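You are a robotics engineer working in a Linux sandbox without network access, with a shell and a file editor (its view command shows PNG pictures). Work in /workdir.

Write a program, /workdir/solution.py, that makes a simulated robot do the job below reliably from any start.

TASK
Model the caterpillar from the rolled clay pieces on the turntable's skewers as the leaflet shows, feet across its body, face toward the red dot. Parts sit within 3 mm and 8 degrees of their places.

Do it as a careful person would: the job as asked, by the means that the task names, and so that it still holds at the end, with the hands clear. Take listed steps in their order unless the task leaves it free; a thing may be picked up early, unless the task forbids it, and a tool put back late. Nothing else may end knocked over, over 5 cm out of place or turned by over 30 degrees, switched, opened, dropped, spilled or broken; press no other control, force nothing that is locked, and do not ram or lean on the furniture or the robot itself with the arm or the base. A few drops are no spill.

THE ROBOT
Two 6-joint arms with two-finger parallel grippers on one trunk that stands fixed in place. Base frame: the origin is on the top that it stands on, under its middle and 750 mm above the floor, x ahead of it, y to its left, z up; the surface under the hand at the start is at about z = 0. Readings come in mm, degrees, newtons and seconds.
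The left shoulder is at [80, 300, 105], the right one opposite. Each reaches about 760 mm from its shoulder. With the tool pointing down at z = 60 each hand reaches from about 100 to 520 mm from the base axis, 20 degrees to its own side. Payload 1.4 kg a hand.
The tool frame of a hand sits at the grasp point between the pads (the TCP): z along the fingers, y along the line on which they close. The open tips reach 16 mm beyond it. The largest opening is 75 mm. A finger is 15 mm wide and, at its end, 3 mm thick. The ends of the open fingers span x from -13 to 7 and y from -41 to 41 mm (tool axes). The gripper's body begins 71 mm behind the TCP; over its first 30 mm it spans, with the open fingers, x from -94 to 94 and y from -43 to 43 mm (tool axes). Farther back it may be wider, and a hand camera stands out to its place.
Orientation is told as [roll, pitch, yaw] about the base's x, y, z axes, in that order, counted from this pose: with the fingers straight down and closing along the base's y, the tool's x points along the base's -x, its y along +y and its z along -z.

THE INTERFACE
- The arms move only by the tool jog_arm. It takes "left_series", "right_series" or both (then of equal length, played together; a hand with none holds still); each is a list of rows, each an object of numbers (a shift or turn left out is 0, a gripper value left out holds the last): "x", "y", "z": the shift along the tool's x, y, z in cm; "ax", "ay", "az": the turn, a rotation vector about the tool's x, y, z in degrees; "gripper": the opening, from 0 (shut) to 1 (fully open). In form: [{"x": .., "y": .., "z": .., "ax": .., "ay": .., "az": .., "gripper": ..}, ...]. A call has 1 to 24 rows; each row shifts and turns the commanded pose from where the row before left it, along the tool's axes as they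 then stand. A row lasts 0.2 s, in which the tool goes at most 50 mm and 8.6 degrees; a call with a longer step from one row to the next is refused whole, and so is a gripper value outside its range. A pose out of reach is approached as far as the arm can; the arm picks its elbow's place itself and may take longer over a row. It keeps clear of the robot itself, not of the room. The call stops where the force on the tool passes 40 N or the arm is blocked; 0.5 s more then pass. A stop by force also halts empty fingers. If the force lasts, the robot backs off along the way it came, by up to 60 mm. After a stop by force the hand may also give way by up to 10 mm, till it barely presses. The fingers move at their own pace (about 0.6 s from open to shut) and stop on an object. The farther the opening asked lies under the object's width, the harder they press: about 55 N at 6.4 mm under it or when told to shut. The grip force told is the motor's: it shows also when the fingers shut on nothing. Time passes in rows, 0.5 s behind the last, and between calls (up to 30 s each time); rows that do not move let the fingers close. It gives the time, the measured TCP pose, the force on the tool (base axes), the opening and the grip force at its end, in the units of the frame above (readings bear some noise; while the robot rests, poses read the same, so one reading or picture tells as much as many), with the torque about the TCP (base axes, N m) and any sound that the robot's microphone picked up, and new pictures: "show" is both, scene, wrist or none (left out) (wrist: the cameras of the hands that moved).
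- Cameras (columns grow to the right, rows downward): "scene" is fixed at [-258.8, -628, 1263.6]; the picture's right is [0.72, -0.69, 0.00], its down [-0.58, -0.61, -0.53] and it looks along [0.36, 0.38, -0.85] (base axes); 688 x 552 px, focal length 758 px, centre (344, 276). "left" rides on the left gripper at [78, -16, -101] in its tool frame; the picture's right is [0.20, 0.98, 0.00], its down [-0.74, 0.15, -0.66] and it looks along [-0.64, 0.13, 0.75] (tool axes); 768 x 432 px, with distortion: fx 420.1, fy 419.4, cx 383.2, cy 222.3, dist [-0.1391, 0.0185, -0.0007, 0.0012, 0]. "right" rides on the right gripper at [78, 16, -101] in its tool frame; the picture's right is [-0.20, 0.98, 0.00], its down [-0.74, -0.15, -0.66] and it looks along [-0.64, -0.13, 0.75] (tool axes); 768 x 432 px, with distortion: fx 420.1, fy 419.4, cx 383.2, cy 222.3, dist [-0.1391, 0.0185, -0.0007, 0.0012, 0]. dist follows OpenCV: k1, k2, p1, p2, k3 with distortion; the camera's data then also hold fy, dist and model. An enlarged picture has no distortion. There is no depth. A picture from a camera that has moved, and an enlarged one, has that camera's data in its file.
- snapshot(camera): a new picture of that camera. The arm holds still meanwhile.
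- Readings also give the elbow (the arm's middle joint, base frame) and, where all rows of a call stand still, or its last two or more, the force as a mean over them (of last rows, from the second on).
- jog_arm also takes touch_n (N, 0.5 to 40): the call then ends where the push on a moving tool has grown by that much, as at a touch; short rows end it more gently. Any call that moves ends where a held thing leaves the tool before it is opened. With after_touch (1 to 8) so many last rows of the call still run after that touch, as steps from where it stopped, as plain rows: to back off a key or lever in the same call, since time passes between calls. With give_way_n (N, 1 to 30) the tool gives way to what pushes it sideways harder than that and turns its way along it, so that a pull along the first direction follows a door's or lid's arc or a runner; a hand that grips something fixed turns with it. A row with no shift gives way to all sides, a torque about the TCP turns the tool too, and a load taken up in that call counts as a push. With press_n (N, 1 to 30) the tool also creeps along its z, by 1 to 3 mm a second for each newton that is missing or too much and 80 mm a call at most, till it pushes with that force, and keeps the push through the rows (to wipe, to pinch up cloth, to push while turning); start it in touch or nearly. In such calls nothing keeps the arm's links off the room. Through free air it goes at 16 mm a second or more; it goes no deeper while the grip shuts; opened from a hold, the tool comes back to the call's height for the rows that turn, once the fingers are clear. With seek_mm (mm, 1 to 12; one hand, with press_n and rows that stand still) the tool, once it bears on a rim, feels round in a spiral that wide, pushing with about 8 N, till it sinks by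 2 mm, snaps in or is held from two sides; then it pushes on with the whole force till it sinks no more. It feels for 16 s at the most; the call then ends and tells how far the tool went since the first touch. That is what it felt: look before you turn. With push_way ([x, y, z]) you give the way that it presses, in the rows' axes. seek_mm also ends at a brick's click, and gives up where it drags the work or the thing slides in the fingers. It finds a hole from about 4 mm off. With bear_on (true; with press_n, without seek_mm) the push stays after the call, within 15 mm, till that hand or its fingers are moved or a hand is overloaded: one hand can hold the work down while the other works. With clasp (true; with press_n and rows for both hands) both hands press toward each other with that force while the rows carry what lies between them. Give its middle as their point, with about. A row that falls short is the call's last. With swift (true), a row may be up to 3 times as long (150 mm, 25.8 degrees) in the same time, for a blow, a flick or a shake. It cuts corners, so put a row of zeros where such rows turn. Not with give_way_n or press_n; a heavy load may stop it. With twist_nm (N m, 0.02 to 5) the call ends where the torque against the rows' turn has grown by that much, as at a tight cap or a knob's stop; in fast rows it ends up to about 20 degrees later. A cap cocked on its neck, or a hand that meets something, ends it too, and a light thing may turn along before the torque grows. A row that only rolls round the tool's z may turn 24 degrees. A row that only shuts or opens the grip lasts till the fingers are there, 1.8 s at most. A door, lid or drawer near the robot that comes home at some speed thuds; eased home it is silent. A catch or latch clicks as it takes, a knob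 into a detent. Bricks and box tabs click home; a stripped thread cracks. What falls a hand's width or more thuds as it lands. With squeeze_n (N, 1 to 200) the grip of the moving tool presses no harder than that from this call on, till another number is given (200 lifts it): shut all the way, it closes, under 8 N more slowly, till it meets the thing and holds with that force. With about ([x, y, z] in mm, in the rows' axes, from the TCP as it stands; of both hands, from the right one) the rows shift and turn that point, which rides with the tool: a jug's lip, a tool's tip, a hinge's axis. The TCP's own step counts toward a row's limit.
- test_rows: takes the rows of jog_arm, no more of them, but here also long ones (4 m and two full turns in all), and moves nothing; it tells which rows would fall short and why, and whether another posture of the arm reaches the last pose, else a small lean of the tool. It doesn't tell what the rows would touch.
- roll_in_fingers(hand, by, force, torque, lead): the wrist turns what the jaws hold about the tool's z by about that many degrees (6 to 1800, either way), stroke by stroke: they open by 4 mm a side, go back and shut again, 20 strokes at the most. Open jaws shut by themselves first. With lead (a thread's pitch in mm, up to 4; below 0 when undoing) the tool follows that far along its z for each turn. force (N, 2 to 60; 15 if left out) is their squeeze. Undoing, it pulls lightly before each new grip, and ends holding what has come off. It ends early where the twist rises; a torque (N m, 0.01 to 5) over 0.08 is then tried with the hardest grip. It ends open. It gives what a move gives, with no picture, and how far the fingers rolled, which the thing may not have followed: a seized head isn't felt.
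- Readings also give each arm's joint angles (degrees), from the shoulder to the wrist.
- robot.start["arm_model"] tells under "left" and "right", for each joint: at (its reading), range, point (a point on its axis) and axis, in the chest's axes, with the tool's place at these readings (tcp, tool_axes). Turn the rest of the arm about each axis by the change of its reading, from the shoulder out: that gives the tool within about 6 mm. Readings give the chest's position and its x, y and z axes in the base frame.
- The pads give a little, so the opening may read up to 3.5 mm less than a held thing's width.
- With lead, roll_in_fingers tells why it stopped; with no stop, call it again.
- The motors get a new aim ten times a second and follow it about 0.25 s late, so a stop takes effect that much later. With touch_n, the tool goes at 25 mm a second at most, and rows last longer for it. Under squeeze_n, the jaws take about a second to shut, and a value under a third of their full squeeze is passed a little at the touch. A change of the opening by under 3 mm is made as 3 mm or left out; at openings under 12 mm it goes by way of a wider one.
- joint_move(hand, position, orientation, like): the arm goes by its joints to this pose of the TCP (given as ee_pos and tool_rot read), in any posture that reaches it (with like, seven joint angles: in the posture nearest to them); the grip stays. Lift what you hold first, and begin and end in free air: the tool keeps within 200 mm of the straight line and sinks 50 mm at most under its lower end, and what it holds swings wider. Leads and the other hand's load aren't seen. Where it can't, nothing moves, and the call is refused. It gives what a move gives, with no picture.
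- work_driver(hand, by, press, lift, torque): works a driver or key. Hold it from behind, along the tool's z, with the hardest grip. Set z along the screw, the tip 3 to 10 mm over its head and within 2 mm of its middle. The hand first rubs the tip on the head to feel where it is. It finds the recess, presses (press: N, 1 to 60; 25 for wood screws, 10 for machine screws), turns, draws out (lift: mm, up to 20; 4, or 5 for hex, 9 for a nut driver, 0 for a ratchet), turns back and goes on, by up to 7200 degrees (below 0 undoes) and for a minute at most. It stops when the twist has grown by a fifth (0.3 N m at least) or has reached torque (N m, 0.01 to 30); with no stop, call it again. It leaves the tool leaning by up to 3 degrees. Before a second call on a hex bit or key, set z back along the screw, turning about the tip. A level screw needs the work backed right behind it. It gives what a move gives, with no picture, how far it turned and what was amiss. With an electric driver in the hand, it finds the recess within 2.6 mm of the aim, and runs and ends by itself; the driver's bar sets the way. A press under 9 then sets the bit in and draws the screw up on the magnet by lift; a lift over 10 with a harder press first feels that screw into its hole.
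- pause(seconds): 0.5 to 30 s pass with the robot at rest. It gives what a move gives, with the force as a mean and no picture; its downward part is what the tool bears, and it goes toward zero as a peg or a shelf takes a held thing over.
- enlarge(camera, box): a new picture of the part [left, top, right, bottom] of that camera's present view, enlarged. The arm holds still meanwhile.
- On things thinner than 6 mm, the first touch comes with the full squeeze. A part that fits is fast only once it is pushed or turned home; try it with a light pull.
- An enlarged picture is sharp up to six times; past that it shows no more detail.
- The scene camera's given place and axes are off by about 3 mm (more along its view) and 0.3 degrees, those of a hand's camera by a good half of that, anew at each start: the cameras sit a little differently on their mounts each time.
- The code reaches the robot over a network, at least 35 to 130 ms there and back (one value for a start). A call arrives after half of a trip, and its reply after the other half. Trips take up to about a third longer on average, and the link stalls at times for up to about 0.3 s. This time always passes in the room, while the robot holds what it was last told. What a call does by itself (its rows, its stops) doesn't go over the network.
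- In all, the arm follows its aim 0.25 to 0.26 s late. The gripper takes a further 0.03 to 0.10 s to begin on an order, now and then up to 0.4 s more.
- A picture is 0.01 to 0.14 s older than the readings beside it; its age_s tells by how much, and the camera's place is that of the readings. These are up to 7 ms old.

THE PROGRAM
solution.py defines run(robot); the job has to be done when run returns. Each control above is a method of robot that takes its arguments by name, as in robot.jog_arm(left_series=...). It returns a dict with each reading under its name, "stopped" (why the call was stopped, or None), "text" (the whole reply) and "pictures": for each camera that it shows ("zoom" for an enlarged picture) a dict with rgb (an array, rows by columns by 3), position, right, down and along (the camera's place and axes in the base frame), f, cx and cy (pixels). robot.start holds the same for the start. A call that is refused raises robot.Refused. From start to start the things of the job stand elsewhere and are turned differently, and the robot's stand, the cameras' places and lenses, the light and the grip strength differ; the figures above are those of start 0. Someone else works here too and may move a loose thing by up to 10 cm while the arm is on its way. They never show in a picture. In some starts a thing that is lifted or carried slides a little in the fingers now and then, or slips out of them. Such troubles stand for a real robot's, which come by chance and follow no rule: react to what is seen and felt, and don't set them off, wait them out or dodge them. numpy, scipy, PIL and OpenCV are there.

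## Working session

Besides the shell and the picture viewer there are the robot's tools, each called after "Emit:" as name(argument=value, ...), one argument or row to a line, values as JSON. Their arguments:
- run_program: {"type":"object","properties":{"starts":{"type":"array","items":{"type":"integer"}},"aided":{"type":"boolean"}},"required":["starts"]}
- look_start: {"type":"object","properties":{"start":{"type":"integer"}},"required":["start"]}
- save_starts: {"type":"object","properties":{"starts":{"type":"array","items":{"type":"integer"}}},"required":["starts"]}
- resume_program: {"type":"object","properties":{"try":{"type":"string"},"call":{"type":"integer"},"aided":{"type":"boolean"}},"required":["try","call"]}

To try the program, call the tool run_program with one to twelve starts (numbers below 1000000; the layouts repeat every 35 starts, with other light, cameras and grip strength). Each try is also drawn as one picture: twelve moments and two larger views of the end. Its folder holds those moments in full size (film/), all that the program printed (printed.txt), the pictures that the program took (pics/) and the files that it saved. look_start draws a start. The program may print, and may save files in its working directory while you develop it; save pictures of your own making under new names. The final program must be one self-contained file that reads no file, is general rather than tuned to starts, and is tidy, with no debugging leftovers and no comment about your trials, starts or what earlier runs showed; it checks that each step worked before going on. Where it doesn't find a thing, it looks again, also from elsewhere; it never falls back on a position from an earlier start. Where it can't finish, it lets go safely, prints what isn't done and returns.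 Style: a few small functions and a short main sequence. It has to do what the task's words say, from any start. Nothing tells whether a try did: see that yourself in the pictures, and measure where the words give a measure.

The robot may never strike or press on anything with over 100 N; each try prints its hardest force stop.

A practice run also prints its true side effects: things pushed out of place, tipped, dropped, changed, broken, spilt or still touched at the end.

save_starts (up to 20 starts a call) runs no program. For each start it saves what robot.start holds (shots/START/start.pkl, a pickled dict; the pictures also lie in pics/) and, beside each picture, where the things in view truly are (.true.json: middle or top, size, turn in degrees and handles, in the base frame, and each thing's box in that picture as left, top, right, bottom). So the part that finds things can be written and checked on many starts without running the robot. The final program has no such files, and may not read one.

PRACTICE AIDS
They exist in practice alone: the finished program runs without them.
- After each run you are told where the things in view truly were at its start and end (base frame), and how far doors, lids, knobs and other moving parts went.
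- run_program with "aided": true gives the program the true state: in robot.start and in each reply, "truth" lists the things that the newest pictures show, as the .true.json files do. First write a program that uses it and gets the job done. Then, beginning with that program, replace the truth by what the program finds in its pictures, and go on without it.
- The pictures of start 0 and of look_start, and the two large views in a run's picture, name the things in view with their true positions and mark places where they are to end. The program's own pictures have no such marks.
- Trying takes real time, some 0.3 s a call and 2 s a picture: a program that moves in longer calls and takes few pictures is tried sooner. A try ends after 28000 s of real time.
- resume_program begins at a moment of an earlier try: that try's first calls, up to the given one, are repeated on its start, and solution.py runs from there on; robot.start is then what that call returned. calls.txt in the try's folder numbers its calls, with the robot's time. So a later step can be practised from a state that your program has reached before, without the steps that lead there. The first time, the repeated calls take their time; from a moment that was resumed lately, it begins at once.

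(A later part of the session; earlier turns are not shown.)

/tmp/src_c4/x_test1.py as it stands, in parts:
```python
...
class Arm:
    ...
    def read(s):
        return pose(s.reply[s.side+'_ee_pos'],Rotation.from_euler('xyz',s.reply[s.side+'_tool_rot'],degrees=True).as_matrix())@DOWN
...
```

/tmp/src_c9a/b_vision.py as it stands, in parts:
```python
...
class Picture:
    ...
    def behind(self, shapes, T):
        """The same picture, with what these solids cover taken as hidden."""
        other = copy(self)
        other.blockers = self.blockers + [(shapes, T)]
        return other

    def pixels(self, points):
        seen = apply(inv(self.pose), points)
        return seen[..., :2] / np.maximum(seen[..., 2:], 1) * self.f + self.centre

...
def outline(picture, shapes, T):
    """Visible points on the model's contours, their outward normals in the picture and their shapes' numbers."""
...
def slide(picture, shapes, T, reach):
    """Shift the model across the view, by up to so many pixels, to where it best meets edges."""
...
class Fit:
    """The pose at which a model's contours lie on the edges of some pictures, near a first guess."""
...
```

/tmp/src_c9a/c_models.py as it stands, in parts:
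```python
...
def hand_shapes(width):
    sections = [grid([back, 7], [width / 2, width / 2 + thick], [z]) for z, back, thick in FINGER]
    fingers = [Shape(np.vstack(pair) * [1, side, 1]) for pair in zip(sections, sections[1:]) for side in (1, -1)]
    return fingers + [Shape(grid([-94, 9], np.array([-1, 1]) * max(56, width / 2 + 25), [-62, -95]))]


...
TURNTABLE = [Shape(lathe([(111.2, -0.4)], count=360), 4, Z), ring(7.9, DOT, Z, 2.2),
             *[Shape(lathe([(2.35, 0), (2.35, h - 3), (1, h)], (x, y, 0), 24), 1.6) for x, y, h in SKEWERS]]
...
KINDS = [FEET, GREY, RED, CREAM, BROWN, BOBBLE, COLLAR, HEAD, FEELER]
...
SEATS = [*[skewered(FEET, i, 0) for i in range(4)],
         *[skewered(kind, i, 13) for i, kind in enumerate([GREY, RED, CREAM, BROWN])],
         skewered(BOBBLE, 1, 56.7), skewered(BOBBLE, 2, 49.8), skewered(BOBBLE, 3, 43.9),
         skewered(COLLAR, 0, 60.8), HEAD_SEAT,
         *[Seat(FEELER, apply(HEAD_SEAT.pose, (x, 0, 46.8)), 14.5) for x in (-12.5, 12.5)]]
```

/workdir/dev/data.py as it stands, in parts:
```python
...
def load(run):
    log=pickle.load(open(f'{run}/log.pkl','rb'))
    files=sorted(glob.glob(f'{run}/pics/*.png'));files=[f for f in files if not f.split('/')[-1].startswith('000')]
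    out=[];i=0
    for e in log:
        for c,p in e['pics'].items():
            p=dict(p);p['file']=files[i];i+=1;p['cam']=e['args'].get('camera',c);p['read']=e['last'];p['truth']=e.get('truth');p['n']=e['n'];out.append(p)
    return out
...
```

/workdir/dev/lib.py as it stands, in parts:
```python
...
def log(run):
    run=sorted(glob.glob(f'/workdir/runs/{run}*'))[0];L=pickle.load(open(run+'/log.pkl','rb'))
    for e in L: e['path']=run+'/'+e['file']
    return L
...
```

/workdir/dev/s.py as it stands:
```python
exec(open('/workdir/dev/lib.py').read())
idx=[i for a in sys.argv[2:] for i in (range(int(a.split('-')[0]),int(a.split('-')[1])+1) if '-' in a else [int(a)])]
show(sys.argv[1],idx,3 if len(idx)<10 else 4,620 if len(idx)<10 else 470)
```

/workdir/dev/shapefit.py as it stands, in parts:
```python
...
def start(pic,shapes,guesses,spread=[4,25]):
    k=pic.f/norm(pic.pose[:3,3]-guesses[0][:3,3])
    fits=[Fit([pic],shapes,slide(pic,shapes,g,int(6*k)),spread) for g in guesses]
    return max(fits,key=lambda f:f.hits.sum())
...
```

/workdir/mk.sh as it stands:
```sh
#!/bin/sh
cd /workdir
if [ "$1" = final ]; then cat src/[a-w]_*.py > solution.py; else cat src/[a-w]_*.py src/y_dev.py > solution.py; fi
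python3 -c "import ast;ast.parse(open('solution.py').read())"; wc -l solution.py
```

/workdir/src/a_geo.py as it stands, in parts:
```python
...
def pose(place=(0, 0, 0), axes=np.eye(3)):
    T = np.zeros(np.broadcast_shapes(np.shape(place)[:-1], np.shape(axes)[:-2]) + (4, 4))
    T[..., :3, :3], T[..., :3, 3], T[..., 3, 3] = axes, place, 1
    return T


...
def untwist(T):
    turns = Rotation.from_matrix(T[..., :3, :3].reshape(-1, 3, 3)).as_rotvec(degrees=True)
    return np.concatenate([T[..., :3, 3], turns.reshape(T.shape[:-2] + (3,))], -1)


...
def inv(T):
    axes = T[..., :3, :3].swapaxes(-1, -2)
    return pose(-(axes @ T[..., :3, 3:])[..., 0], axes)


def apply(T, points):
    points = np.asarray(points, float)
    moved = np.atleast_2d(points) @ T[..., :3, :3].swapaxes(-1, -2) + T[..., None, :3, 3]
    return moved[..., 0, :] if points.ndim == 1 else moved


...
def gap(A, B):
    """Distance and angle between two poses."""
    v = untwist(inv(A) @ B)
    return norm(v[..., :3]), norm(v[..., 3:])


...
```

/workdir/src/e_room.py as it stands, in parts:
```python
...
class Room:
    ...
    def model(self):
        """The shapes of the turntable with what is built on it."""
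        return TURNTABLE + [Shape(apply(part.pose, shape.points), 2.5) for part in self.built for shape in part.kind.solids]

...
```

```bash
cd /workdir && cat src/i_task.py
```

```text
# ---------------------------------------------------------------- the steps

def is_sure(kind, fit):
    tilt_error = np.sqrt(np.diag(np.linalg.inv(fit.certainty)))[3:5].max()
    return kind is FEELER or fit.marks > (kind is HEAD) and tilt_error < 5


def examine(room, part):
    """Look closely at a sighted part, from more sides till it is sure which way it lies. None if it is not there."""
    kind, found = part.kind, []
    for bearing, slant in zip(DICE.uniform(0, 360) + np.array([0, 90, 210, 330]), (8, 55, 55, 55)):
        place = part.pose[:3, 3]
        arm = room.view(place, (200, 250, 320), apply(turn(Z, bearing) @ turn(Y, slant), Z))
        notice(room, arm.look())
        nearby = {norm(p.pose[:3, 3] - place): p for p in room.loose if p.kind is kind}
        part = nearby[min(nearby)] if min(nearby, default=np.inf) < 25 else part
        fit = recognise(arm.look(part.pose[:3, 3], kind.radius + 10), kind, pose(part.pose[:3, 3]), [4, 8, 100, 100])
        threaded = norm(apply(room.turntable, SKEWERS)[:, :2] - fit.pose[:2, 3]).min() < 5
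        if fit.quality > 0.55 and not threaded:
            found.append(Part(kind, settled(room, kind, fit.pose), 1 if is_sure(kind, fit) else 0.9))
        if found[-1].examined() if found else fit.quality < 0.4:
            break
    if kind is BOBBLE and len(found) > 2 and all(angle(p.pose[:3, 2], Z) < 15 for p in found):
        found = [Part(kind, pose(found[0].pose[:3, 3]))]  # its flat shows from no side, so it stands on it
    found = sorted(found, key=lambda p: (-p.score, p.pose[2, 2]))[:1]
    room.loose = best_parts(room, found + [other for other in room.loose if other is not part])
    return found[0] if found else None


def find(room, kind):
    """Examine the likeliest sighting of a kind; failing that, survey anew and then search the hidden places."""
    for attempt in range(60):
        sightings = [part for part in room.loose if part.kind is kind]
        part = sightings and examine(room, max(sightings, key=lambda part: part.score + DICE.uniform(0, 0.1)))
        if part:
            return part
        if attempt == 0:
            survey(room)
        elif len(room.unseen):
            search(room)
        else:
            break
    raise Trouble(f'no {kind.name} is to be seen')


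def look_again(room, arm, part, spread):
    """The pose of a part that should be near where it was; None if it is not."""
    picture = arm.look(part.pose[:3, 3], part.kind.radius + 10)
    for other in room.built_parts([part]):
        picture = picture.behind(other.kind.solids, other.pose)
    fit = recognise(picture, part.kind, part.pose, spread)
    return fit.pose if fit.quality > 0.5 else None


def ease(arm, goal, within=1):
    """Go gently to a pose near things; True if the tool got there, or touched only just short of it."""
    with suppress(Stopped):
        arm.straight(goal, within, touch_n=10)
    return gap(arm.tool(), goal)[0] < 4


def approach(room, part, onward):
    """Bring open fingers before a part and see that it lies as planned; gives the arm, its goal and the part's width."""
    kind = part.kind
    for _ in range(3):
        arm, tool, width = best_grasp(room, part, onward)
        arm.grip(width + OPEN)
        room.travel(arm, backward(arm.base(), withdrawn(tool)))
        planned, seen = part.pose, look_again(room, arm, part, [3, 2, 25, 25] if kind is FEELER else [3, 2, 8, 8])
        if seen is None:
            break
        part.pose = seen if kind is not FEELER else settled(room, kind, seen)
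        if gap(seen, planned)[0] < 6 and (kind.difference(part.pose, planned) < 8 or not part.examined()):
            return arm, pose(seen[:3, 3] - planned[:3, 3]) @ tool, width
    raise Trouble(f'the {kind.name} does not lie as it did')


def grasp(room, part, onward):
    arm, tool, width = approach(room, part, onward)
    arm.straight(withdrawn(tool, 20), 2)
    if ease(arm, tool):
        arm.grip(0)
        if abs(arm.width() + 1.5 - width) < 4:
            arm.load = Part(part.kind, inv(arm.tool()) @ part.pose)
            arm.load.pose[1, 3] = 0
            return arm
    release(arm, width)
    raise Trouble(f'the fingers missed the {part.kind.name}')


def release(arm, width):
    arm.load = None
    arm.grip(width + OPEN)
    arm.straight(withdrawn(arm.tool()))


def measure_load(room, arm):
    """See how the part sits in the fingers; gives by how much that has changed."""
    kind, before = arm.load.kind, arm.load.pose
    seen = look_again(room, arm, Part(kind, arm.tool() @ before), [3, 3, 12, 12]) if arm.holds() else None
    if seen is None:
        raise Trouble(f'the {kind.name} has slipped')
    arm.load.pose = inv(arm.tool()) @ seen
    arm.errors[16:19] -= 0.3 * np.clip(arm.load.pose[1, 3], -1, 1) * arm.given_mount[1, :3]  # it is midway between the pads
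    return gap(arm.load.pose, before)[0], kind.difference(arm.load.pose, before)


def set_down(room, arm, onward):
    tool = best_rest(room, arm, onward)
    room.travel(arm, backward(arm.base(), raised(tool, APPROACH)))
    ease(arm, tool)
    room.loose.append(Part(arm.load.kind, pose((arm.tool() @ arm.load.pose)[:3, 3]), 0.9))
    release(arm, arm.width())


def take_up(room, part, onward):
    arm = grasp(room, part, onward)
    room.loose = [other for other in room.loose if other is not part]
    arm.straight(raised(arm.tool(), APPROACH))
    measure_load(room, arm)
    return arm


def make_room(room, part):
    """Move a close neighbour away from a part that cannot be taken."""
    near = [other for other in room.loose if other is not part and gap(other.pose, part.pose)[0] < 100]
    if not near:
        raise Trouble(f'the {part.kind.name} is out of reach')
    other = examine(room, min(near, key=lambda other: gap(other.pose, part.pose)[0] + DICE.uniform(0, 30)))
    if other:
        with suppress(Crowded):
            set_down(room, take_up(room, other, any_grip(room.arms)), any_grip(room.arms))


def fetch(room, seat):
    """Take up a part in a grip that can seat it, setting it down and taking it anew till it is so."""
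    for _ in range(8):
        part, onward = find(room, seat.kind), onward_costs(room, seat)
        try:
            arm = take_up(room, part, with_detour(onward))
        except Crowded:
            make_room(room, part)
            continue
        if part.examined() and best_seating(room, arm, seat):
            return arm
        set_down(room, arm, onward)
    raise Trouble(f'no grip serves to seat the {seat.kind.name}')


def sight_turntable(room, arm):
    """Where the turntable stands as this camera sees it from here."""
    fit = Fit([arm.look()], room.model(), room.turntable, [2.5, 0.6], (10, 6, 4, 3))
    if fit.quality < 0.55:
        raise Trouble('the turntable is not where it was')
    return fit.pose


def sight_seat(room, arm, seat):
    """The seat's pose as the camera sees it from here: a feeler goes by the head, all else by the turntable."""
    if seat.kind is not FEELER:
        return sight_turntable(room, arm) @ seat.pose
    turntable = room.turntable
    with suppress(Trouble):
        turntable = sight_turntable(room, arm)
    head = turntable @ HEAD_SEAT.pose
    picture = arm.look(head[:3, 3], 36)
    for other in set(SEATS[-2:]) & set(room.built):
        picture = picture.behind(FEELER.solids, turntable @ room.built[other])
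    if arm.load:
        picture = picture.behind(FEELER.solids, arm.tool() @ arm.load.pose)
    fit = recognise(picture, HEAD, head, [1.5, 1.5, 2, 5])
    if fit.quality < 0.5:
        raise Trouble('the head cannot be made out')
    return pose((fit.pose @ inv(HEAD_SEAT.pose) @ seat.pose)[:3, 3], turntable[:3, :3])


def tool_for(arm, goal):
    """The tool pose that brings the load to a goal with the least turn."""
    period = arm.load.kind.period
    tools = goal @ turn(Z, np.arange(0, 360, period if period > 15 else 1)) @ inv(arm.load.pose)
    return tools[gap(tools, arm.tool())[1].argmin()]


def thread_on(room, arm, seat):
    """Line the load up over its seat, see that it threads on, lower it and let go."""
    seating = best_seating(room, arm, seat)
    if not seating:
        raise Trouble(f'the {seat.kind.name} cannot be seated in this grip')
    tool, height = seating
    room.travel(arm, backward(arm.base(), raised(tool, seat.depth + HOVER)))
    for _ in range(1 if seat.kind is BOBBLE else 4):  # a bobble may turn in the fingers unseen
        measure_load(room, arm)
        goal = sight_seat(room, arm, seat)
        arm.straight(raised(tool_for(arm, goal), seat.depth + 8), 1.5)
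        measure_load(room, arm)
        tool, entered = tool_for(arm, goal), max(seat.depth - 8, height)
        arm.straight(raised(tool, seat.depth + 3), 0.7)
        if ease(arm, raised(tool, entered), 1.5) and np.less(measure_load(room, arm), (3, 10)).all():
            for above in np.linspace(entered, height, 2 + int(seat.depth / 20))[1:]:
                ease(arm, raised(tool, above), 0.9 if seat.kind is FEELER else 2)
            room.built[seat] = seat.pose
            return release(arm, arm.width())
        arm.straight(raised(tool, seat.depth + HOVER))
    raise Trouble(f'the {seat.kind.name} does not thread on')


def sight_seated(room, arm, seat):
    """The pose of a seat's part, or None. Of a feeler only the knob counts, which can only sway sideways."""
    goal = sight_seat(room, arm, seat)
    seen = look_again(room, arm, Part(seat.kind, goal), SWAY if seat.kind is FEELER else [1, 4, 4, 30])
    if seen is None or norm((seen - goal)[:2, 3]) > 8 or angle(seen[:3, 2], Z) > 25:
        return None
    if seat.kind is FEELER:
        ray = (seen - arm.eye())[:3, 3]
        seen = pose(seen[:3, 3] - ray * (seen - goal)[2, 3] / ray[2], goal[:3, :3])
    return room.turntable @ seat.pose @ inv(goal) @ seen


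def inspect(room, seat):
    """The part that is on a seat, if any, and whether it sits true."""
    kind, place = seat.kind, room.turntable @ seat.pose
    arm = room.view(place[:3, 3], (200, 250, 320), (3 if kind is FEELER else 1.2) * Z - room.turntable[:3, 1])
    seen = sight_seated(room, arm, seat)
    if seen is None:
        return None, False
    if kind is FEELER:
        return Part(kind, seen), gap(seen, place)[0] < 3 + room.fixes.count(seat) / 25
    return Part(kind, seen), (seen - place)[2, 3] < 2.5 and (kind.period == 15 or kind.difference(seen, place) < 5)


def straighten(room, seat, part):
    """Take hold of a part on its seat, and turn or press it home."""
    arm = grasp(room, part, any_grip(room.arms))
    try:
        measure_load(room, arm)
        goal = room.turntable @ seat.pose
        goal[:2, 3] = (arm.tool() @ arm.load.pose)[:2, 3]
        ease(arm, raised(tool_for(arm, goal), 0.5), 0.8)
    finally:
        release(arm, arm.width())


def nudge(room, seat, part):
    """Push a leaning feeler a little past the vertical, which brings its tip to the middle of the hole. It is not
    gripped, so that the loose head and the other feeler are not shaken."""
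    lean = (part.pose - room.turntable @ seat.pose)[:3, 3]
    arm, start, way = best_nudge(room, part, lean)
    arm.grip(WIDE)
    room.travel(arm, backward(arm.base(), withdrawn(start)))
    arm.straight(withdrawn(start, 12), 1)
    knob = before = look_again(room, arm, part, SWAY)
    if before is None:
        raise Trouble('the feeler is not where it was')
    start = pose((before - part.pose)[:3, 3]) @ start
    ease(arm, start, 1.5)
    for _ in range(20):
        knob = look_again(room, arm, Part(FEELER, knob), SWAY)
        left = 0 if knob is None else PAST - (lean + (knob - before)[:3, 3]) @ way
        if left <= 0 or gap(arm.tool(), start)[0] > norm(lean) + 8:
            break
        arm.shift(min(0.5 + 0.3 * left, 1.8) * way)
    arm.straight(pose(-3 * way) @ arm.tool(), 1.5)
    arm.straight(withdrawn(arm.tool()))


def doubt(room, seat, within=65):
    """Have a seat inspected next, and then those so near it whose parts can turn or lean."""
    near = [other for other in room.built if other.kind in (FEET, HEAD, FEELER) and gap(other.pose, seat.pose)[0] < within]
    room.doubted = list(dict.fromkeys([seat] + near + room.doubted))


def put_on(room, seat):
    thread_on(room, fetch(room, seat), seat)
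    doubt(room, seat)


def verify(room, seat):
    """Note whether a seat's part is on it, and set it right if need be. A part once seen on a skewer stays there."""
    covered = seat.kind is FEET and SEATS[SEATS.index(seat) + 4] in room.built
    part, true = (None, False) if covered else inspect(room, seat)
    room.doubted.remove(seat)
    if part:
        room.built[seat], room.true[seat] = inv(room.turntable) @ part.pose, true
    elif seat not in room.true or seat.kind is FEELER:
        room.built.pop(seat, None)
    if part and not true and room.fixes.count(seat) < 20:
        room.fixes.append(seat)
        doubt(room, seat)
        (nudge if seat.kind is FEELER else straighten)(room, seat, part)


def back_off(arm):
    """Rise straight up, as far as the arm can, to above the skewers."""
    for height in (240, 200, 160, 120, 80):
        with suppress(Trouble):
            return arm.straight(raised(arm.tool(), max(height - arm.tool()[2, 3], 10)))


def recover(room):
    """Get clear, find out what has moved, and empty the hand."""
    back_off(room.busy)
    for arm in room.arms:
        if arm.load:
            arm.grip(0)
            arm.load = arm.load if arm.holds() else None
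    survey(room)
    for arm in room.arms:
        if arm.load:
            set_down(room, arm, any_grip([arm]))


def prepare(room):
    """Calibrate both arms on the turntable and survey the table; begin anew if things move meanwhile."""
    for _ in range(5):
        try:
            room.turntable = None
            for arm in room.arms:
                room.travel(arm, overlook(arm))
            for arm in room.arms:
                calibrate(room, arm)
            if not room.arms[0].learn(find_turntable(room, room.arms[0]), room.turntable):
                raise Trouble('the turntable was moved')
            survey(room)
            return True
        except Trouble as trouble:
            print(f'{trouble}; looking again')
    return False


def build(room):
    """Put on the parts in their order and inspect them; after any trouble, look round and go on."""
    troubles, upset = [], False
    for _ in range(300):
        todo = room.doubted + [seat for seat in SEATS if seat not in room.built]
        if not todo or troubles.count(len(room.built)) > 9:
            return
        try:
            if upset:
                recover(room)
            upset = False
            (verify if room.doubted else put_on)(room, todo[0])
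        except Trouble as trouble:
            print(f'{trouble}; looking again')
            doubt(room, todo[0], np.inf)
            troubles.append(len(room.built))
            upset = True


def withdraw(room):
    """Set down what a hand still holds, and get the arms out of the way."""
    for _ in range(3):
        with suppress(Trouble):
            if any(arm.load for arm in room.arms):
                recover(room)
            return room.travel(room.busy, overlook(room.busy))


def report(room):
    missing = [seat.kind.name for seat in SEATS if seat not in room.built]
    askew = [seat.kind.name for seat in room.built if not room.true.get(seat)]
    print(f'Not done. Missing: {missing}. Not seen to sit true: {askew}.' if missing or askew else 'The caterpillar is done.')


def run(robot):
    room = Room(robot)
    if prepare(room):
        build(room)
    withdraw(room)
    report(room)
```

```bash
cd /workdir && cat dev/off.py dev/sub.py dev/t.sh dev/b.sh; grep -n "TROUBLE" runs/038_start51/dev.txt runs/038_start55/dev.txt runs/038_start50/dev.txt runs/038_start43/dev.txt | cut -c1-200; grep -E "v5[0-5]\]" runs/038_start51/dev.txt | cut -c1-220
```

```text
import os;os.makedirs('/tmp/off',exist_ok=True);os.chdir('/tmp/off')
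exec(open('/workdir/solution.py').read())
def offline(run,index=-1):
    import glob
    class R:
        start=pickle.load(open(glob.glob(f'/workdir/runs/{run}')[0]+'/start.pkl','rb'));Refused=Exception
    return resumed(R,run,index)
def sub(f,a,b):
    s=open('/workdir/src/'+f).read();assert s.count(a)==1,(f,a,s.count(a));open('/workdir/src/'+f,'w').write(s.replace(a,b))
def between(f,a,b,new):
    s=open('/workdir/src/'+f).read();i=s.index(a);j=s.index(b,i) if b else len(s);open('/workdir/src/'+f,'w').write(s[:i]+new+s[j:])
#!/bin/sh
# troubles with context
for f in /workdir/runs/$1*/dev.txt; do echo "== $f"; grep -B${2:-4} "\(put_on\|verify\|recover\) TROUBLE" $f | grep -v "survey\|sight_turn" | cut -c1-${3:-185}; done
#!/bin/sh
# the lines about one kind: run kind [from-call to-call]
grep -h "$2\|best_rest\|best_seating\|TROUBLE\|STOP\|MAKESHIFT" /workdir/runs/$1/dev.txt | grep -v survey | awk -F'[[ ]' -v a=${3:-0} -v b=${4:-99999} '$2>=a && $2<=b' | sed 's/  */ /g; s/ t[0-9]* v/ v/; s/measure_load/load/; s/ moved \[[^]]*\]//' | cut -c1-150
runs/038_start51/dev.txt:7:[82 t156 v32] put_on TROUBLE Trouble the feet does not lie as it did ['put_on', 'fetch', 'take_up', 'grasp', 'approach']
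runs/038_start51/dev.txt:21:[135 t241 v52] sight_turntable TROUBLE Trouble the turntable is not where it was ['sight_turntable']
runs/038_start51/dev.txt:22:[135 t241 v52] sight_seat TROUBLE Trouble the turntable is not where it was ['sight_seat', 'sight_turntable']
runs/038_start51/dev.txt:23:[135 t241 v52] put_on TROUBLE Trouble the turntable is not where it was ['put_on', 'thread_on', 'sight_seat', 'sight_turntable']
runs/038_start51/dev.txt:225:[512 t790 v158] put_on TROUBLE Stopped the right arm stopped: stopped in row 7 (right hand): the held thing left the tool; the commanded pose is now the measured one ['put
runs/038_start51/dev.txt:254:[599 t934 v188] put_on TROUBLE Stopped the right arm stopped: stopped in row 5 (right hand): the held thing left the tool; the commanded pose is now the measured one ['put
runs/038_start51/dev.txt:489:[1067 t1575 v334] put_on TROUBLE OutOfReach the right arm falls short ['put_on', 'thread_on', 'straight', 'straight', 'follow']
runs/038_start55/dev.txt:7:[89 t154 v35] put_on TROUBLE Trouble the feet does not lie as it did ['put_on', 'fetch', 'take_up', 'grasp', 'approach']
runs/038_start55/dev.txt:22:[133 t228 v54] sight_turntable TROUBLE Trouble the turntable is not where it was ['sight_turntable']
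runs/038_start55/dev.txt:23:[133 t228 v54] sight_seat TROUBLE Trouble the turntable is not where it was ['sight_seat', 'sight_turntable']
runs/038_start55/dev.txt:24:[133 t228 v54] put_on TROUBLE Trouble the turntable is not where it was ['put_on', 'thread_on', 'sight_seat', 'sight_turntable']
runs/038_start55/dev.txt:375:[819 t1177 v245] put_on TROUBLE Trouble the fingers missed the feeler ['put_on', 'fetch', 'take_up', 'grasp']
runs/038_start55/dev.txt:390:[869 t1266 v267] put_on TROUBLE Trouble the fingers missed the feeler ['put_on', 'fetch', 'take_up', 'grasp']
runs/038_start55/dev.txt:405:[921 t1359 v289] put_on TROUBLE Trouble the fingers missed the feeler ['put_on', 'fetch', 'take_up', 'grasp']
runs/038_start55/dev.txt:518:[1131 t1648 v369] put_on TROUBLE Stopped the right arm stopped: stopped in row 3 (right hand): the held thing left the tool; the commanded pose is now the measured one ['p
runs/038_start50/dev.txt:32:[129 t246 v44] put_on TROUBLE Trouble the feet does not lie as it did ['put_on', 'fetch', 'take_up', 'grasp', 'approach']
runs/038_start50/dev.txt:69:[212 t399 v77] put_on TROUBLE Trouble the feet does not lie as it did ['put_on', 'fetch', 'take_up', 'grasp', 'approach']
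runs/038_start50/dev.txt:83:[257 t480 v98] put_on TROUBLE Trouble the feet does not lie as it did ['put_on', 'fetch', 'take_up', 'grasp', 'approach']
runs/038_start43/dev.txt:346:[724 t1060 v217] best_grasp TROUBLE Crowded no way to take the feeler ['best_grasp']
runs/038_start43/dev.txt:347:[724 t1060 v217] make_room TROUBLE Trouble the feeler is out of reach ['make_room']
runs/038_start43/dev.txt:348:[724 t1060 v217] put_on TROUBLE Trouble the feeler is out of reach ['put_on', 'fetch', 'make_room']
[132 t237 v50]    measure_load feet q0.90 m1 at [440.4  32.   58.1] tilt 1 moved [-0.5 -0.3  0.1] 0.7 true [426.0, 39.0, 56.0] 1 110.0
[132 t237 v50] best_seating pitch -30 slant -1 9.0
[132 t237 v50] best_seating pitch -30 slant -1 9.0
[134 t241 v51]    measure_load feet q0.87 m1 at [383.  -53.4 188.2] tilt 1 moved [ 0.1  0.1 -0. ] 0.1 true [371.0, -47.0, 187.0] 1 90.0
[135 t241 v52] sight_turntable TROUBLE Trouble the turntable is not where it was ['sight_turntable']
[135 t241 v52] sight_seat TROUBLE Trouble the turntable is not where it was ['sight_seat', 'sight_turntable']
[135 t241 v52] put_on TROUBLE Trouble the turntable is not where it was ['put_on', 'thread_on', 'sight_seat', 'sight_turntable']
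```

```bash
cd /workdir && python3 dev/s.py 038_start51 50-53 && cp viz/m.png viz/m1.png && python3 dev/s.py 038_start55 52-55
```

```text
(no output)
```

```bash
cd /workdir && sed -n 1,30p runs/038_start51/dev.txt | cut -c1-260; python3 - <<'E'
import pickle,numpy as np
np.set_printoptions(precision=1,suppress=True)
for r,idx in (('038_start51',(20,32,45,50,52,53,66)),('038_start55',(20,35,48,52,54,55,68))):
    L=pickle.load(open(f'/workdir/runs/{r}/log.pkl','rb'))
    for i in idx:
        e=L[i];t=[t for t in e['truth'] or [] if 'turntable' in t['name'] or 'board' in t['name']]
        print(r,i,e['tag'],e['turntable'][:3,3],[(x['name'][:12],x['centre'],x.get('yaw')) for x in t])
E
```

```text
[25 t44 v8] calibrate left [19.7  4.5  0.8  0.  -0.7 -1.4  0.7  0.4  0.1 -0.8  2.4  0.  -0.   0.1  0.3  0.   0.6  0.6  2.3 -0.3  0.1  0. ] [-5.1 -2.8  0.4]
[47 t86 v17] calibrate right [-2.5  2.6  0.1 -0.1 -0.9 -1.9  0.2  0.8 -1.6  1.2  1.7  0.  -0.1  0.   0.1  0.   0.8  0.1  1.5 -0.3 -0.1 -0.1] [-2.7 -3.3  0.8]
[75 t131 v29] survey 15 bobbl 0.72 [ 404 -534] feet 0.69 [448 104] colla 0.68 [ 294 -464] feet 0.68 [318 258] feele 0.65 [ 222 -302] feele 0.64 [ 494 -404] cream 0.63 [250 288] bobbl 0.61 [ 224 -388] head 0.58 [ 286 -316] red b 0.58 [394 256] brown 0.55 [560 1
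[79 t147 v31]    examine feet q0.98 m2 at [448.2 104.1  17.3] tilt 0 moved [-1.8 -1.9  0.8] 71.2 true [435.0, 111.0, 17.0] 0 110.0
[79 t147 v31] best_grasp feet 10.2 right pitch -30 slant -0 20.0
[82 t156 v32]    approach feet q0.04 m0 at [450.9 105.9  18.6] tilt 2 moved [2.7 1.8 2.1] 2.2 true [427.0, 41.0, 17.0] 0 110.0
[82 t156 v32] put_on TROUBLE Trouble the feet does not lie as it did ['put_on', 'fetch', 'take_up', 'grasp', 'approach']
[109 t192 v44] survey 15 bobbl 0.72 [ 404 -534] feet 0.69 [318 260] feet 0.68 [440  34] colla 0.68 [ 294 -464] feele 0.66 [ 222 -302] feele 0.64 [ 494 -404] cream 0.64 [250 288] bobbl 0.62 [ 228 -444] bobbl 0.60 [ 224 -388] head 0.60 [ 284 -316] feet 0.59 [214
[111 t206 v45] sight_turntable [-1.3  2.5 -0.5  0.1  0.1  0.4]
[112 t206 v46]    sight_seated feet q0.09 m0 at [383.  -52.8  54.7] tilt 1 moved [-0.   0.4  2.6] 19.1 true [427.0, 41.0, 17.0] 0 110.0
[112 t206 v46] inspect feet False None 
[115 t210 v48]    examine feet q0.98 m2 at [437.7  34.6  15.1] tilt 1 moved [ 1.7 -1.4 -1.4] 71.2 true [427.0, 41.0, 17.0] 0 110.0
[116 t217 v48] best_grasp feet 10.7 right pitch -30 slant -0 20.0
[120 t226 v49]    approach feet q0.93 m2 at [442.1  33.8  18.3] tilt 0 moved [ 4.4 -0.8  1.8] 0.1 true [427.0, 41.0, 17.0] 0 110.0
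[123 t229 v49]       straight 2 3 err [ 1.2  1.  -0.7] 0.6deg F [0.8 1.1 0.8] 30.0
[129 t234 v49]       straight 1 6 err [-0.5 -1.1 -2.7] 0.2deg F [-1.6 -1.2 -0.3] 30.0
[132 t237 v50]    measure_load feet q0.90 m1 at [440.4  32.   58.1] tilt 1 moved [-0.5 -0.3  0.1] 0.7 true [426.0, 39.0, 56.0] 1 110.0
[132 t237 v50] best_seating pitch -30 slant -1 9.0
[132 t237 v50] best_seating pitch -30 slant -1 9.0
[134 t241 v51]    measure_load feet q0.87 m1 at [383.  -53.4 188.2] tilt 1 moved [ 0.1  0.1 -0. ] 0.1 true [371.0, -47.0, 187.0] 1 90.0
[135 t241 v52] sight_turntable TROUBLE Trouble the turntable is not where it was ['sight_turntable']
[135 t241 v52] sight_seat TROUBLE Trouble the turntable is not where it was ['sight_seat', 'sight_turntable']
[135 t241 v52] put_on TROUBLE Trouble the turntable is not where it was ['put_on', 'thread_on', 'sight_seat', 'sight_turntable']
[167 t290 v66] survey 14 bobbl 0.72 [ 404 -534] feet 0.69 [318 258] colla 0.67 [ 294 -464] feele 0.66 [ 222 -302] bobbl 0.63 [ 228 -444] feele 0.62 [ 494 -404] bobbl 0.61 [ 224 -388] head 0.61 [ 284 -318] feet 0.60 [216  64] cream 0.60 [250 288] red b 0.58 [39
[168 t300 v66] best_rest [ 441.4 -301.6   29.1] pitch -30 slant -0 tilt 1
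[170 t310 v66]       straight 1 1 err [0.1 0.3 0.3] 0.3deg F [-0.4  0.3  0.2] 19.0
[174 t316 v67] sight_turntable [-1.1  1.2  0.3 -0.2  0.2  0.1]
[175 t316 v68]    sight_seated feet q0.07 m0 at [382.2 -53.2  54.9] tilt 1 moved [0.2 0.1 1.8] 22.4 true [202.0, 67.0, 17.0] 0 176.0
[175 t316 v68] inspect feet False None 
[178 t322 v70]    examine feet q0.96 m2 at [ 443.5 -304.5   15.5] tilt 0 moved [-0.9 -2.3 -2.2] 64.9 true [441.0, -296.0, 17.0] 0 67.0
038_start51 20 survey [ 383.1 -112.2   46. ] [('modelling tu', [376.0, -106.0, 74.0], -90.0)]
038_start51 32 approach [ 383.1 -112.2   46. ] [('modelling tu', [376.0, -106.0, 74.0], -90.0), ('caterpillar ', [356.0, -106.0, 12.0], -90.0)]
038_start51 45 sight_turntable [ 383.1 -112.2   46. ] [('modelling tu', [376.0, -106.0, 74.0], -90.0), ('caterpillar ', [356.0, -106.0, 12.0], -90.0)]
038_start51 50 measure_load [ 383.1 -112.2   46. ] [('modelling tu', [376.0, -106.0, 74.0], -90.0), ('caterpillar ', [356.0, -106.0, 12.0], -90.0)]
038_start51 52 sight_turntable [ 383.1 -112.2   46. ] [('modelling tu', [376.0, -106.0, 74.0], -90.0)]
038_start51 53 find_turntable [ 383.1 -112.2   46. ] [('modelling tu', [376.0, -106.0, 74.0], -90.0), ('caterpillar ', [356.0, -106.0, 12.0], -90.0)]
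038_start51 66 survey [ 383.1 -112.2   46. ] [('modelling tu', [376.0, -106.0, 74.0], -90.0)]
038_start55 20 calibrate [ 383.3 -189.8   46. ] [('modelling tu', [376.0, -156.0, 74.0], -90.0)]
038_start55 35 approach [ 383.3 -189.8   46. ] [('modelling tu', [376.0, -156.0, 74.0], -90.0)]
038_start55 48 sight_seated [ 383.3 -189.8   46. ] [('modelling tu', [376.0, -156.0, 74.0], -90.0)]
038_start55 52 measure_load [ 383.3 -189.8   46. ] [('modelling tu', [376.0, -156.0, 74.0], -90.0)]
038_start55 54 sight_turntable [ 383.3 -189.8   46. ] [('modelling tu', [376.0, -156.0, 74.0], -90.0)]
038_start55 55 find_turntable [ 383.3 -189.8   46. ] [('modelling tu', [376.0, -156.0, 74.0], -90.0)]
038_start55 68 survey [ 383.3 -189.8   46. ] [('modelling tu', [376.0, -156.0, 74.0], -90.0)]
```

View /workdir/viz/m1.png

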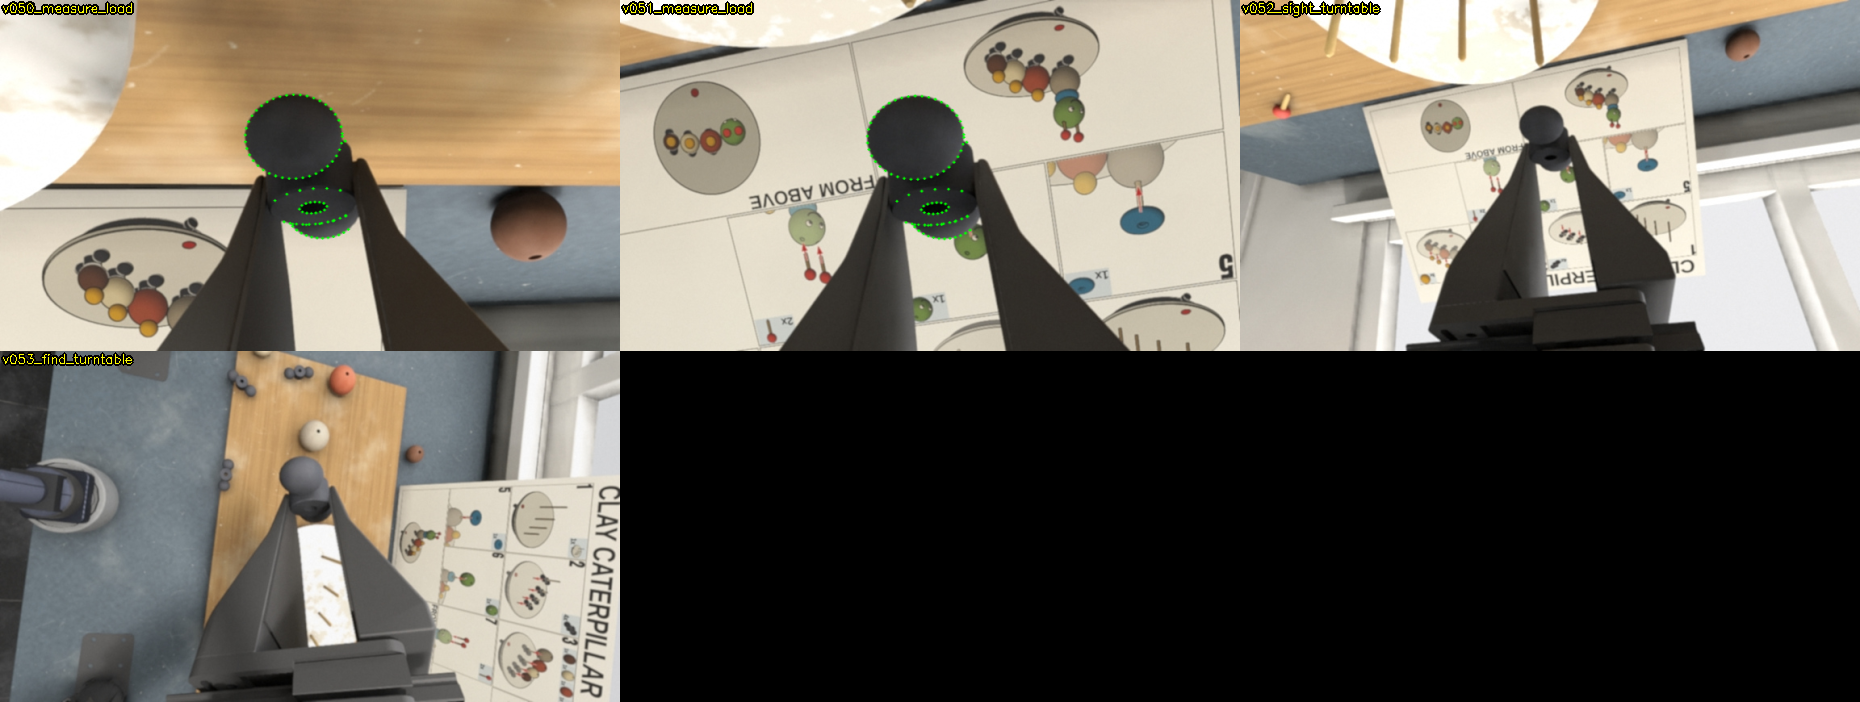

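```bash
cd /workdir && ./mk.sh && cat dev/s.py | head -40; cat > /tmp/t1.py <<'E'
exec(open('/workdir/dev/off.py').read())
import glob
def pic(run,i):
    d=glob.glob(f'/workdir/runs/{run}')[0];L=pickle.load(open(d+'/log.pkl','rb'));e=L[i]
    rgb=cv2.imread(d+'/'+e['file'])[:,:,::-1].copy()
    p=Picture(dict(rgb=rgb,f=e['f'],cx=e['cx'],cy=e['cy']),e['eye'],[(hand_shapes(e['width']),e['tool'])],e['cast'])
    if e['load'] and e['point'] is None:
        K={k.name:k for k in KINDS};p=p.behind(K[e['load'][0]].solids,e['tool']@e['load'][1])
    return p,e
def draw(p,shapes,T,img,col):
    pts,_,_=outline(p,shapes,T)
    for u in p.pixels(apply(T,pts)): cv2.circle(img,tuple((u*16).astype(int)),14,col,-1,cv2.LINE_AA,4)
if __name__=='__main__':
  out=[]
  for run,i in (('038_start51',52),('038_start55',54)):
    p,e=pic(run,i)
    fit=Fit([p],TURNTABLE,e['turntable'],[2.5,.6],(10,6,4,3))
    print(fit.quality,fit.hits.sum(),len(fit.hits),untwist(inv(e['turntable'])@fit.pose),[ (fit.hits[fit.numbers==k].sum(),(fit.numbers==k).sum()) for k in range(6)])
    img=p.rgb.copy();draw(p,TURNTABLE,e['turntable'],img,(255,0,0));draw(p,TURNTABLE,fit.pose,img,(0,160,0));out.append(cv2.resize(img[:220],None,fx=2,fy=2))
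  cv2.imwrite('/workdir/viz/m.png',np.vstack(out)[:,:,::-1])
E
python3 /tmp/t1.py
```

```text
1704 solution.py
exec(open('/workdir/dev/lib.py').read())
idx=[i for a in sys.argv[2:] for i in (range(int(a.split('-')[0]),int(a.split('-')[1])+1) if '-' in a else [int(a)])]
show(sys.argv[1],idx,3 if len(idx)<10 else 4,620 if len(idx)<10 else 470)
0.3196480938416422 109 341 [-1.2 -1.3  3.   0.6 -0.2 -0.6] [(np.int64(23), np.int64(95)), (np.int64(0), np.int64(0)), (np.int64(53), np.int64(58)), (np.int64(0), np.int64(59)), (np.int64(3), np.int64(66)), (np.int64(30), np.int64(63))]
0.273972602739726 40 146 [-1.1  1.3  0.3 -0.1  0.1 -0. ] [(np.int64(2), np.int64(40)), (np.int64(0), np.int64(0)), (np.int64(27), np.int64(37)), (np.int64(2), np.int64(21)), (np.int64(6), np.int64(26)), (np.int64(3), np.int64(22))]
```

View /workdir/viz/m.png

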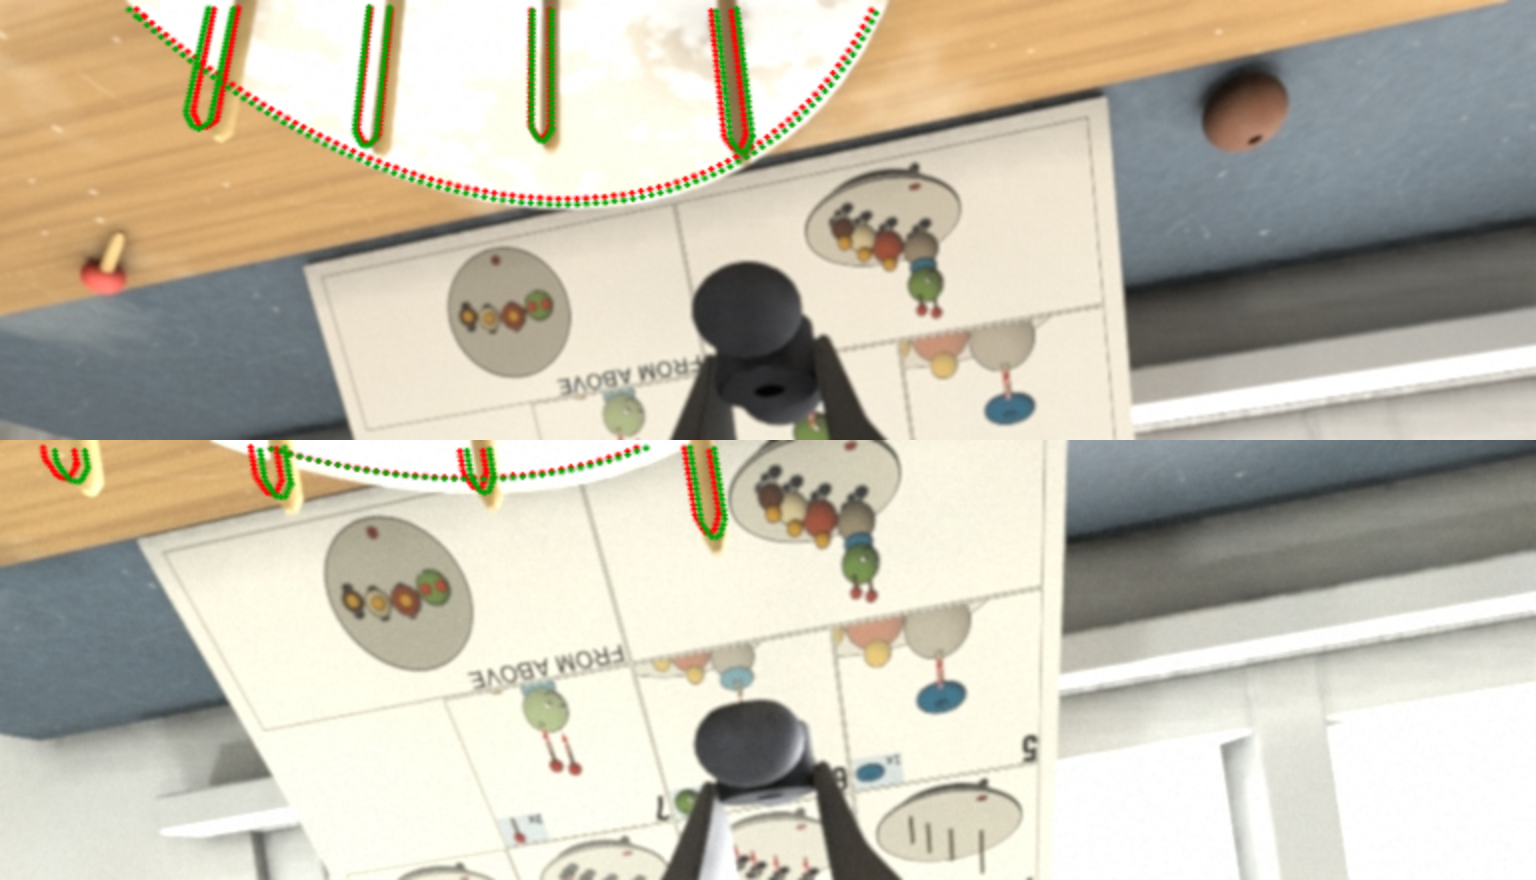

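```bash
cd /workdir && cat > /tmp/t2.py <<'E'
__name__='x'
exec(open('/tmp/t1.py').read())
import time
n=0;t0=time.time()
for d in sorted(glob.glob('/workdir/runs/03[78]_start*')):
    run=d.split('/')[-1];L=pickle.load(open(d+'/log.pkl','rb'))
    class R: start=pickle.load(open(d+'/start.pkl','rb'))
    room=Room(R)
    for i,e in enumerate(L):
        if e['tag']!='sight_turntable' or (not e['load'] and i%3): continue
        p,e=pic(run,i);room.built={s:s.pose for s in SEATS[:e['built']]};M=room.model();T=e['turntable']
        a=Fit([p],M,T,[2.5,.6],(10,6,4,3));b=Fit([p],M,T,[2.5,.6],(10,6,4,3),slide(p,M,T,16))
        c=Fit([p],M,slide(p,M,T,16),[2.5,.6],(8,6,4,3))
        n+=1
        s=SEATS[min(e['built'],14)].pose
        dd=gap(a.pose@s,b.pose@s)[0];dc=gap(a.pose@s,c.pose@s)[0]
        if dd>.5 or dc>.7 or a.quality<.65: print(run,i,e['built'],bool(e['load']),f'a {a.quality:.2f} b {b.quality:.2f} c {c.quality:.2f} n {len(a.hits)} d {dd:.1f} {dc:.1f}',untwist(inv(T)@c.pose))
print(n,time.time()-t0)
E
timeout 570 python3 /tmp/t2.py
```

```text
037_start36 112 6 True a 0.10 b 0.10 c 0.11 n 419 d 1.5 27.0 [  8.8 -22.8  12.7  -0.    0.1  -0. ]
037_start36 233 13 True a 0.96 b 0.96 c 0.88 n 57 d 0.0 0.8 [-1.4 -0.9  1.1  0.2  0.2  0.1]
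037_start40 292 14 True a 0.67 b 0.67 c 0.38 n 57 d 0.0 3.6 [-2.7  3.4  1.7  0.2  0.2  0. ]
037_start94 264 13 True a 0.40 b 0.40 c 0.48 n 24 d 0.3 1.8 [-1.   2.1  0.2 -0.  -0.1  0. ]
038_start50 317 14 True a 0.58 b 0.58 c 0.61 n 65 d 0.0 2.3 [-2.   2.   2.3  0.3  0.2  0.1]
038_start51 52 0 True a 0.32 b 0.98 c 0.98 n 341 d 4.4 4.2 [-1.2  3.6  2.3  0.4  0.1  0.2]
038_start51 268 11 True a 0.89 b 0.89 c 0.82 n 141 d 0.1 1.1 [-2.4  0.7  2.3  0.1  0.2 -0.4]
038_start53 35 0 True a 0.39 b 0.95 c 0.81 n 370 d 2.5 2.3 [ 2.  -3.6  0.7 -0.3 -0.4 -0.2]
038_start53 252 7 False a 0.69 b 0.71 c 0.75 n 393 d 1.0 1.1 [ 0.4  1.7  0.7  0.1 -0.1  0.1]
038_start55 54 0 True a 0.27 b 0.84 c 0.51 n 146 d 4.0 3.7 [-1.4  2.6  3.8  0.7  0.3  0.1]
038_start55 86 1 True a 0.67 b 0.86 c 0.82 n 301 d 1.3 1.4 [ 0.1  4.5  2.3  0.5  0.1 -0. ]
038_start55 123 4 False a 0.69 b 0.66 c 0.66 n 467 d 1.1 1.2 [-0.2  0.8 -0.2  0.4 -0.1 -0. ]
038_start55 159 7 False a 0.58 b 0.58 c 0.58 n 470 d 0.0 0.0 [-0.3  0.8  0.5  0.3 -0.1 -0.2]
038_start55 202 9 True a 0.64 b 0.65 c 0.65 n 483 d 0.0 0.0 [-0.7  1.3 -0.   0.2 -0.2 -0.1]
382 201.5449104309082
```

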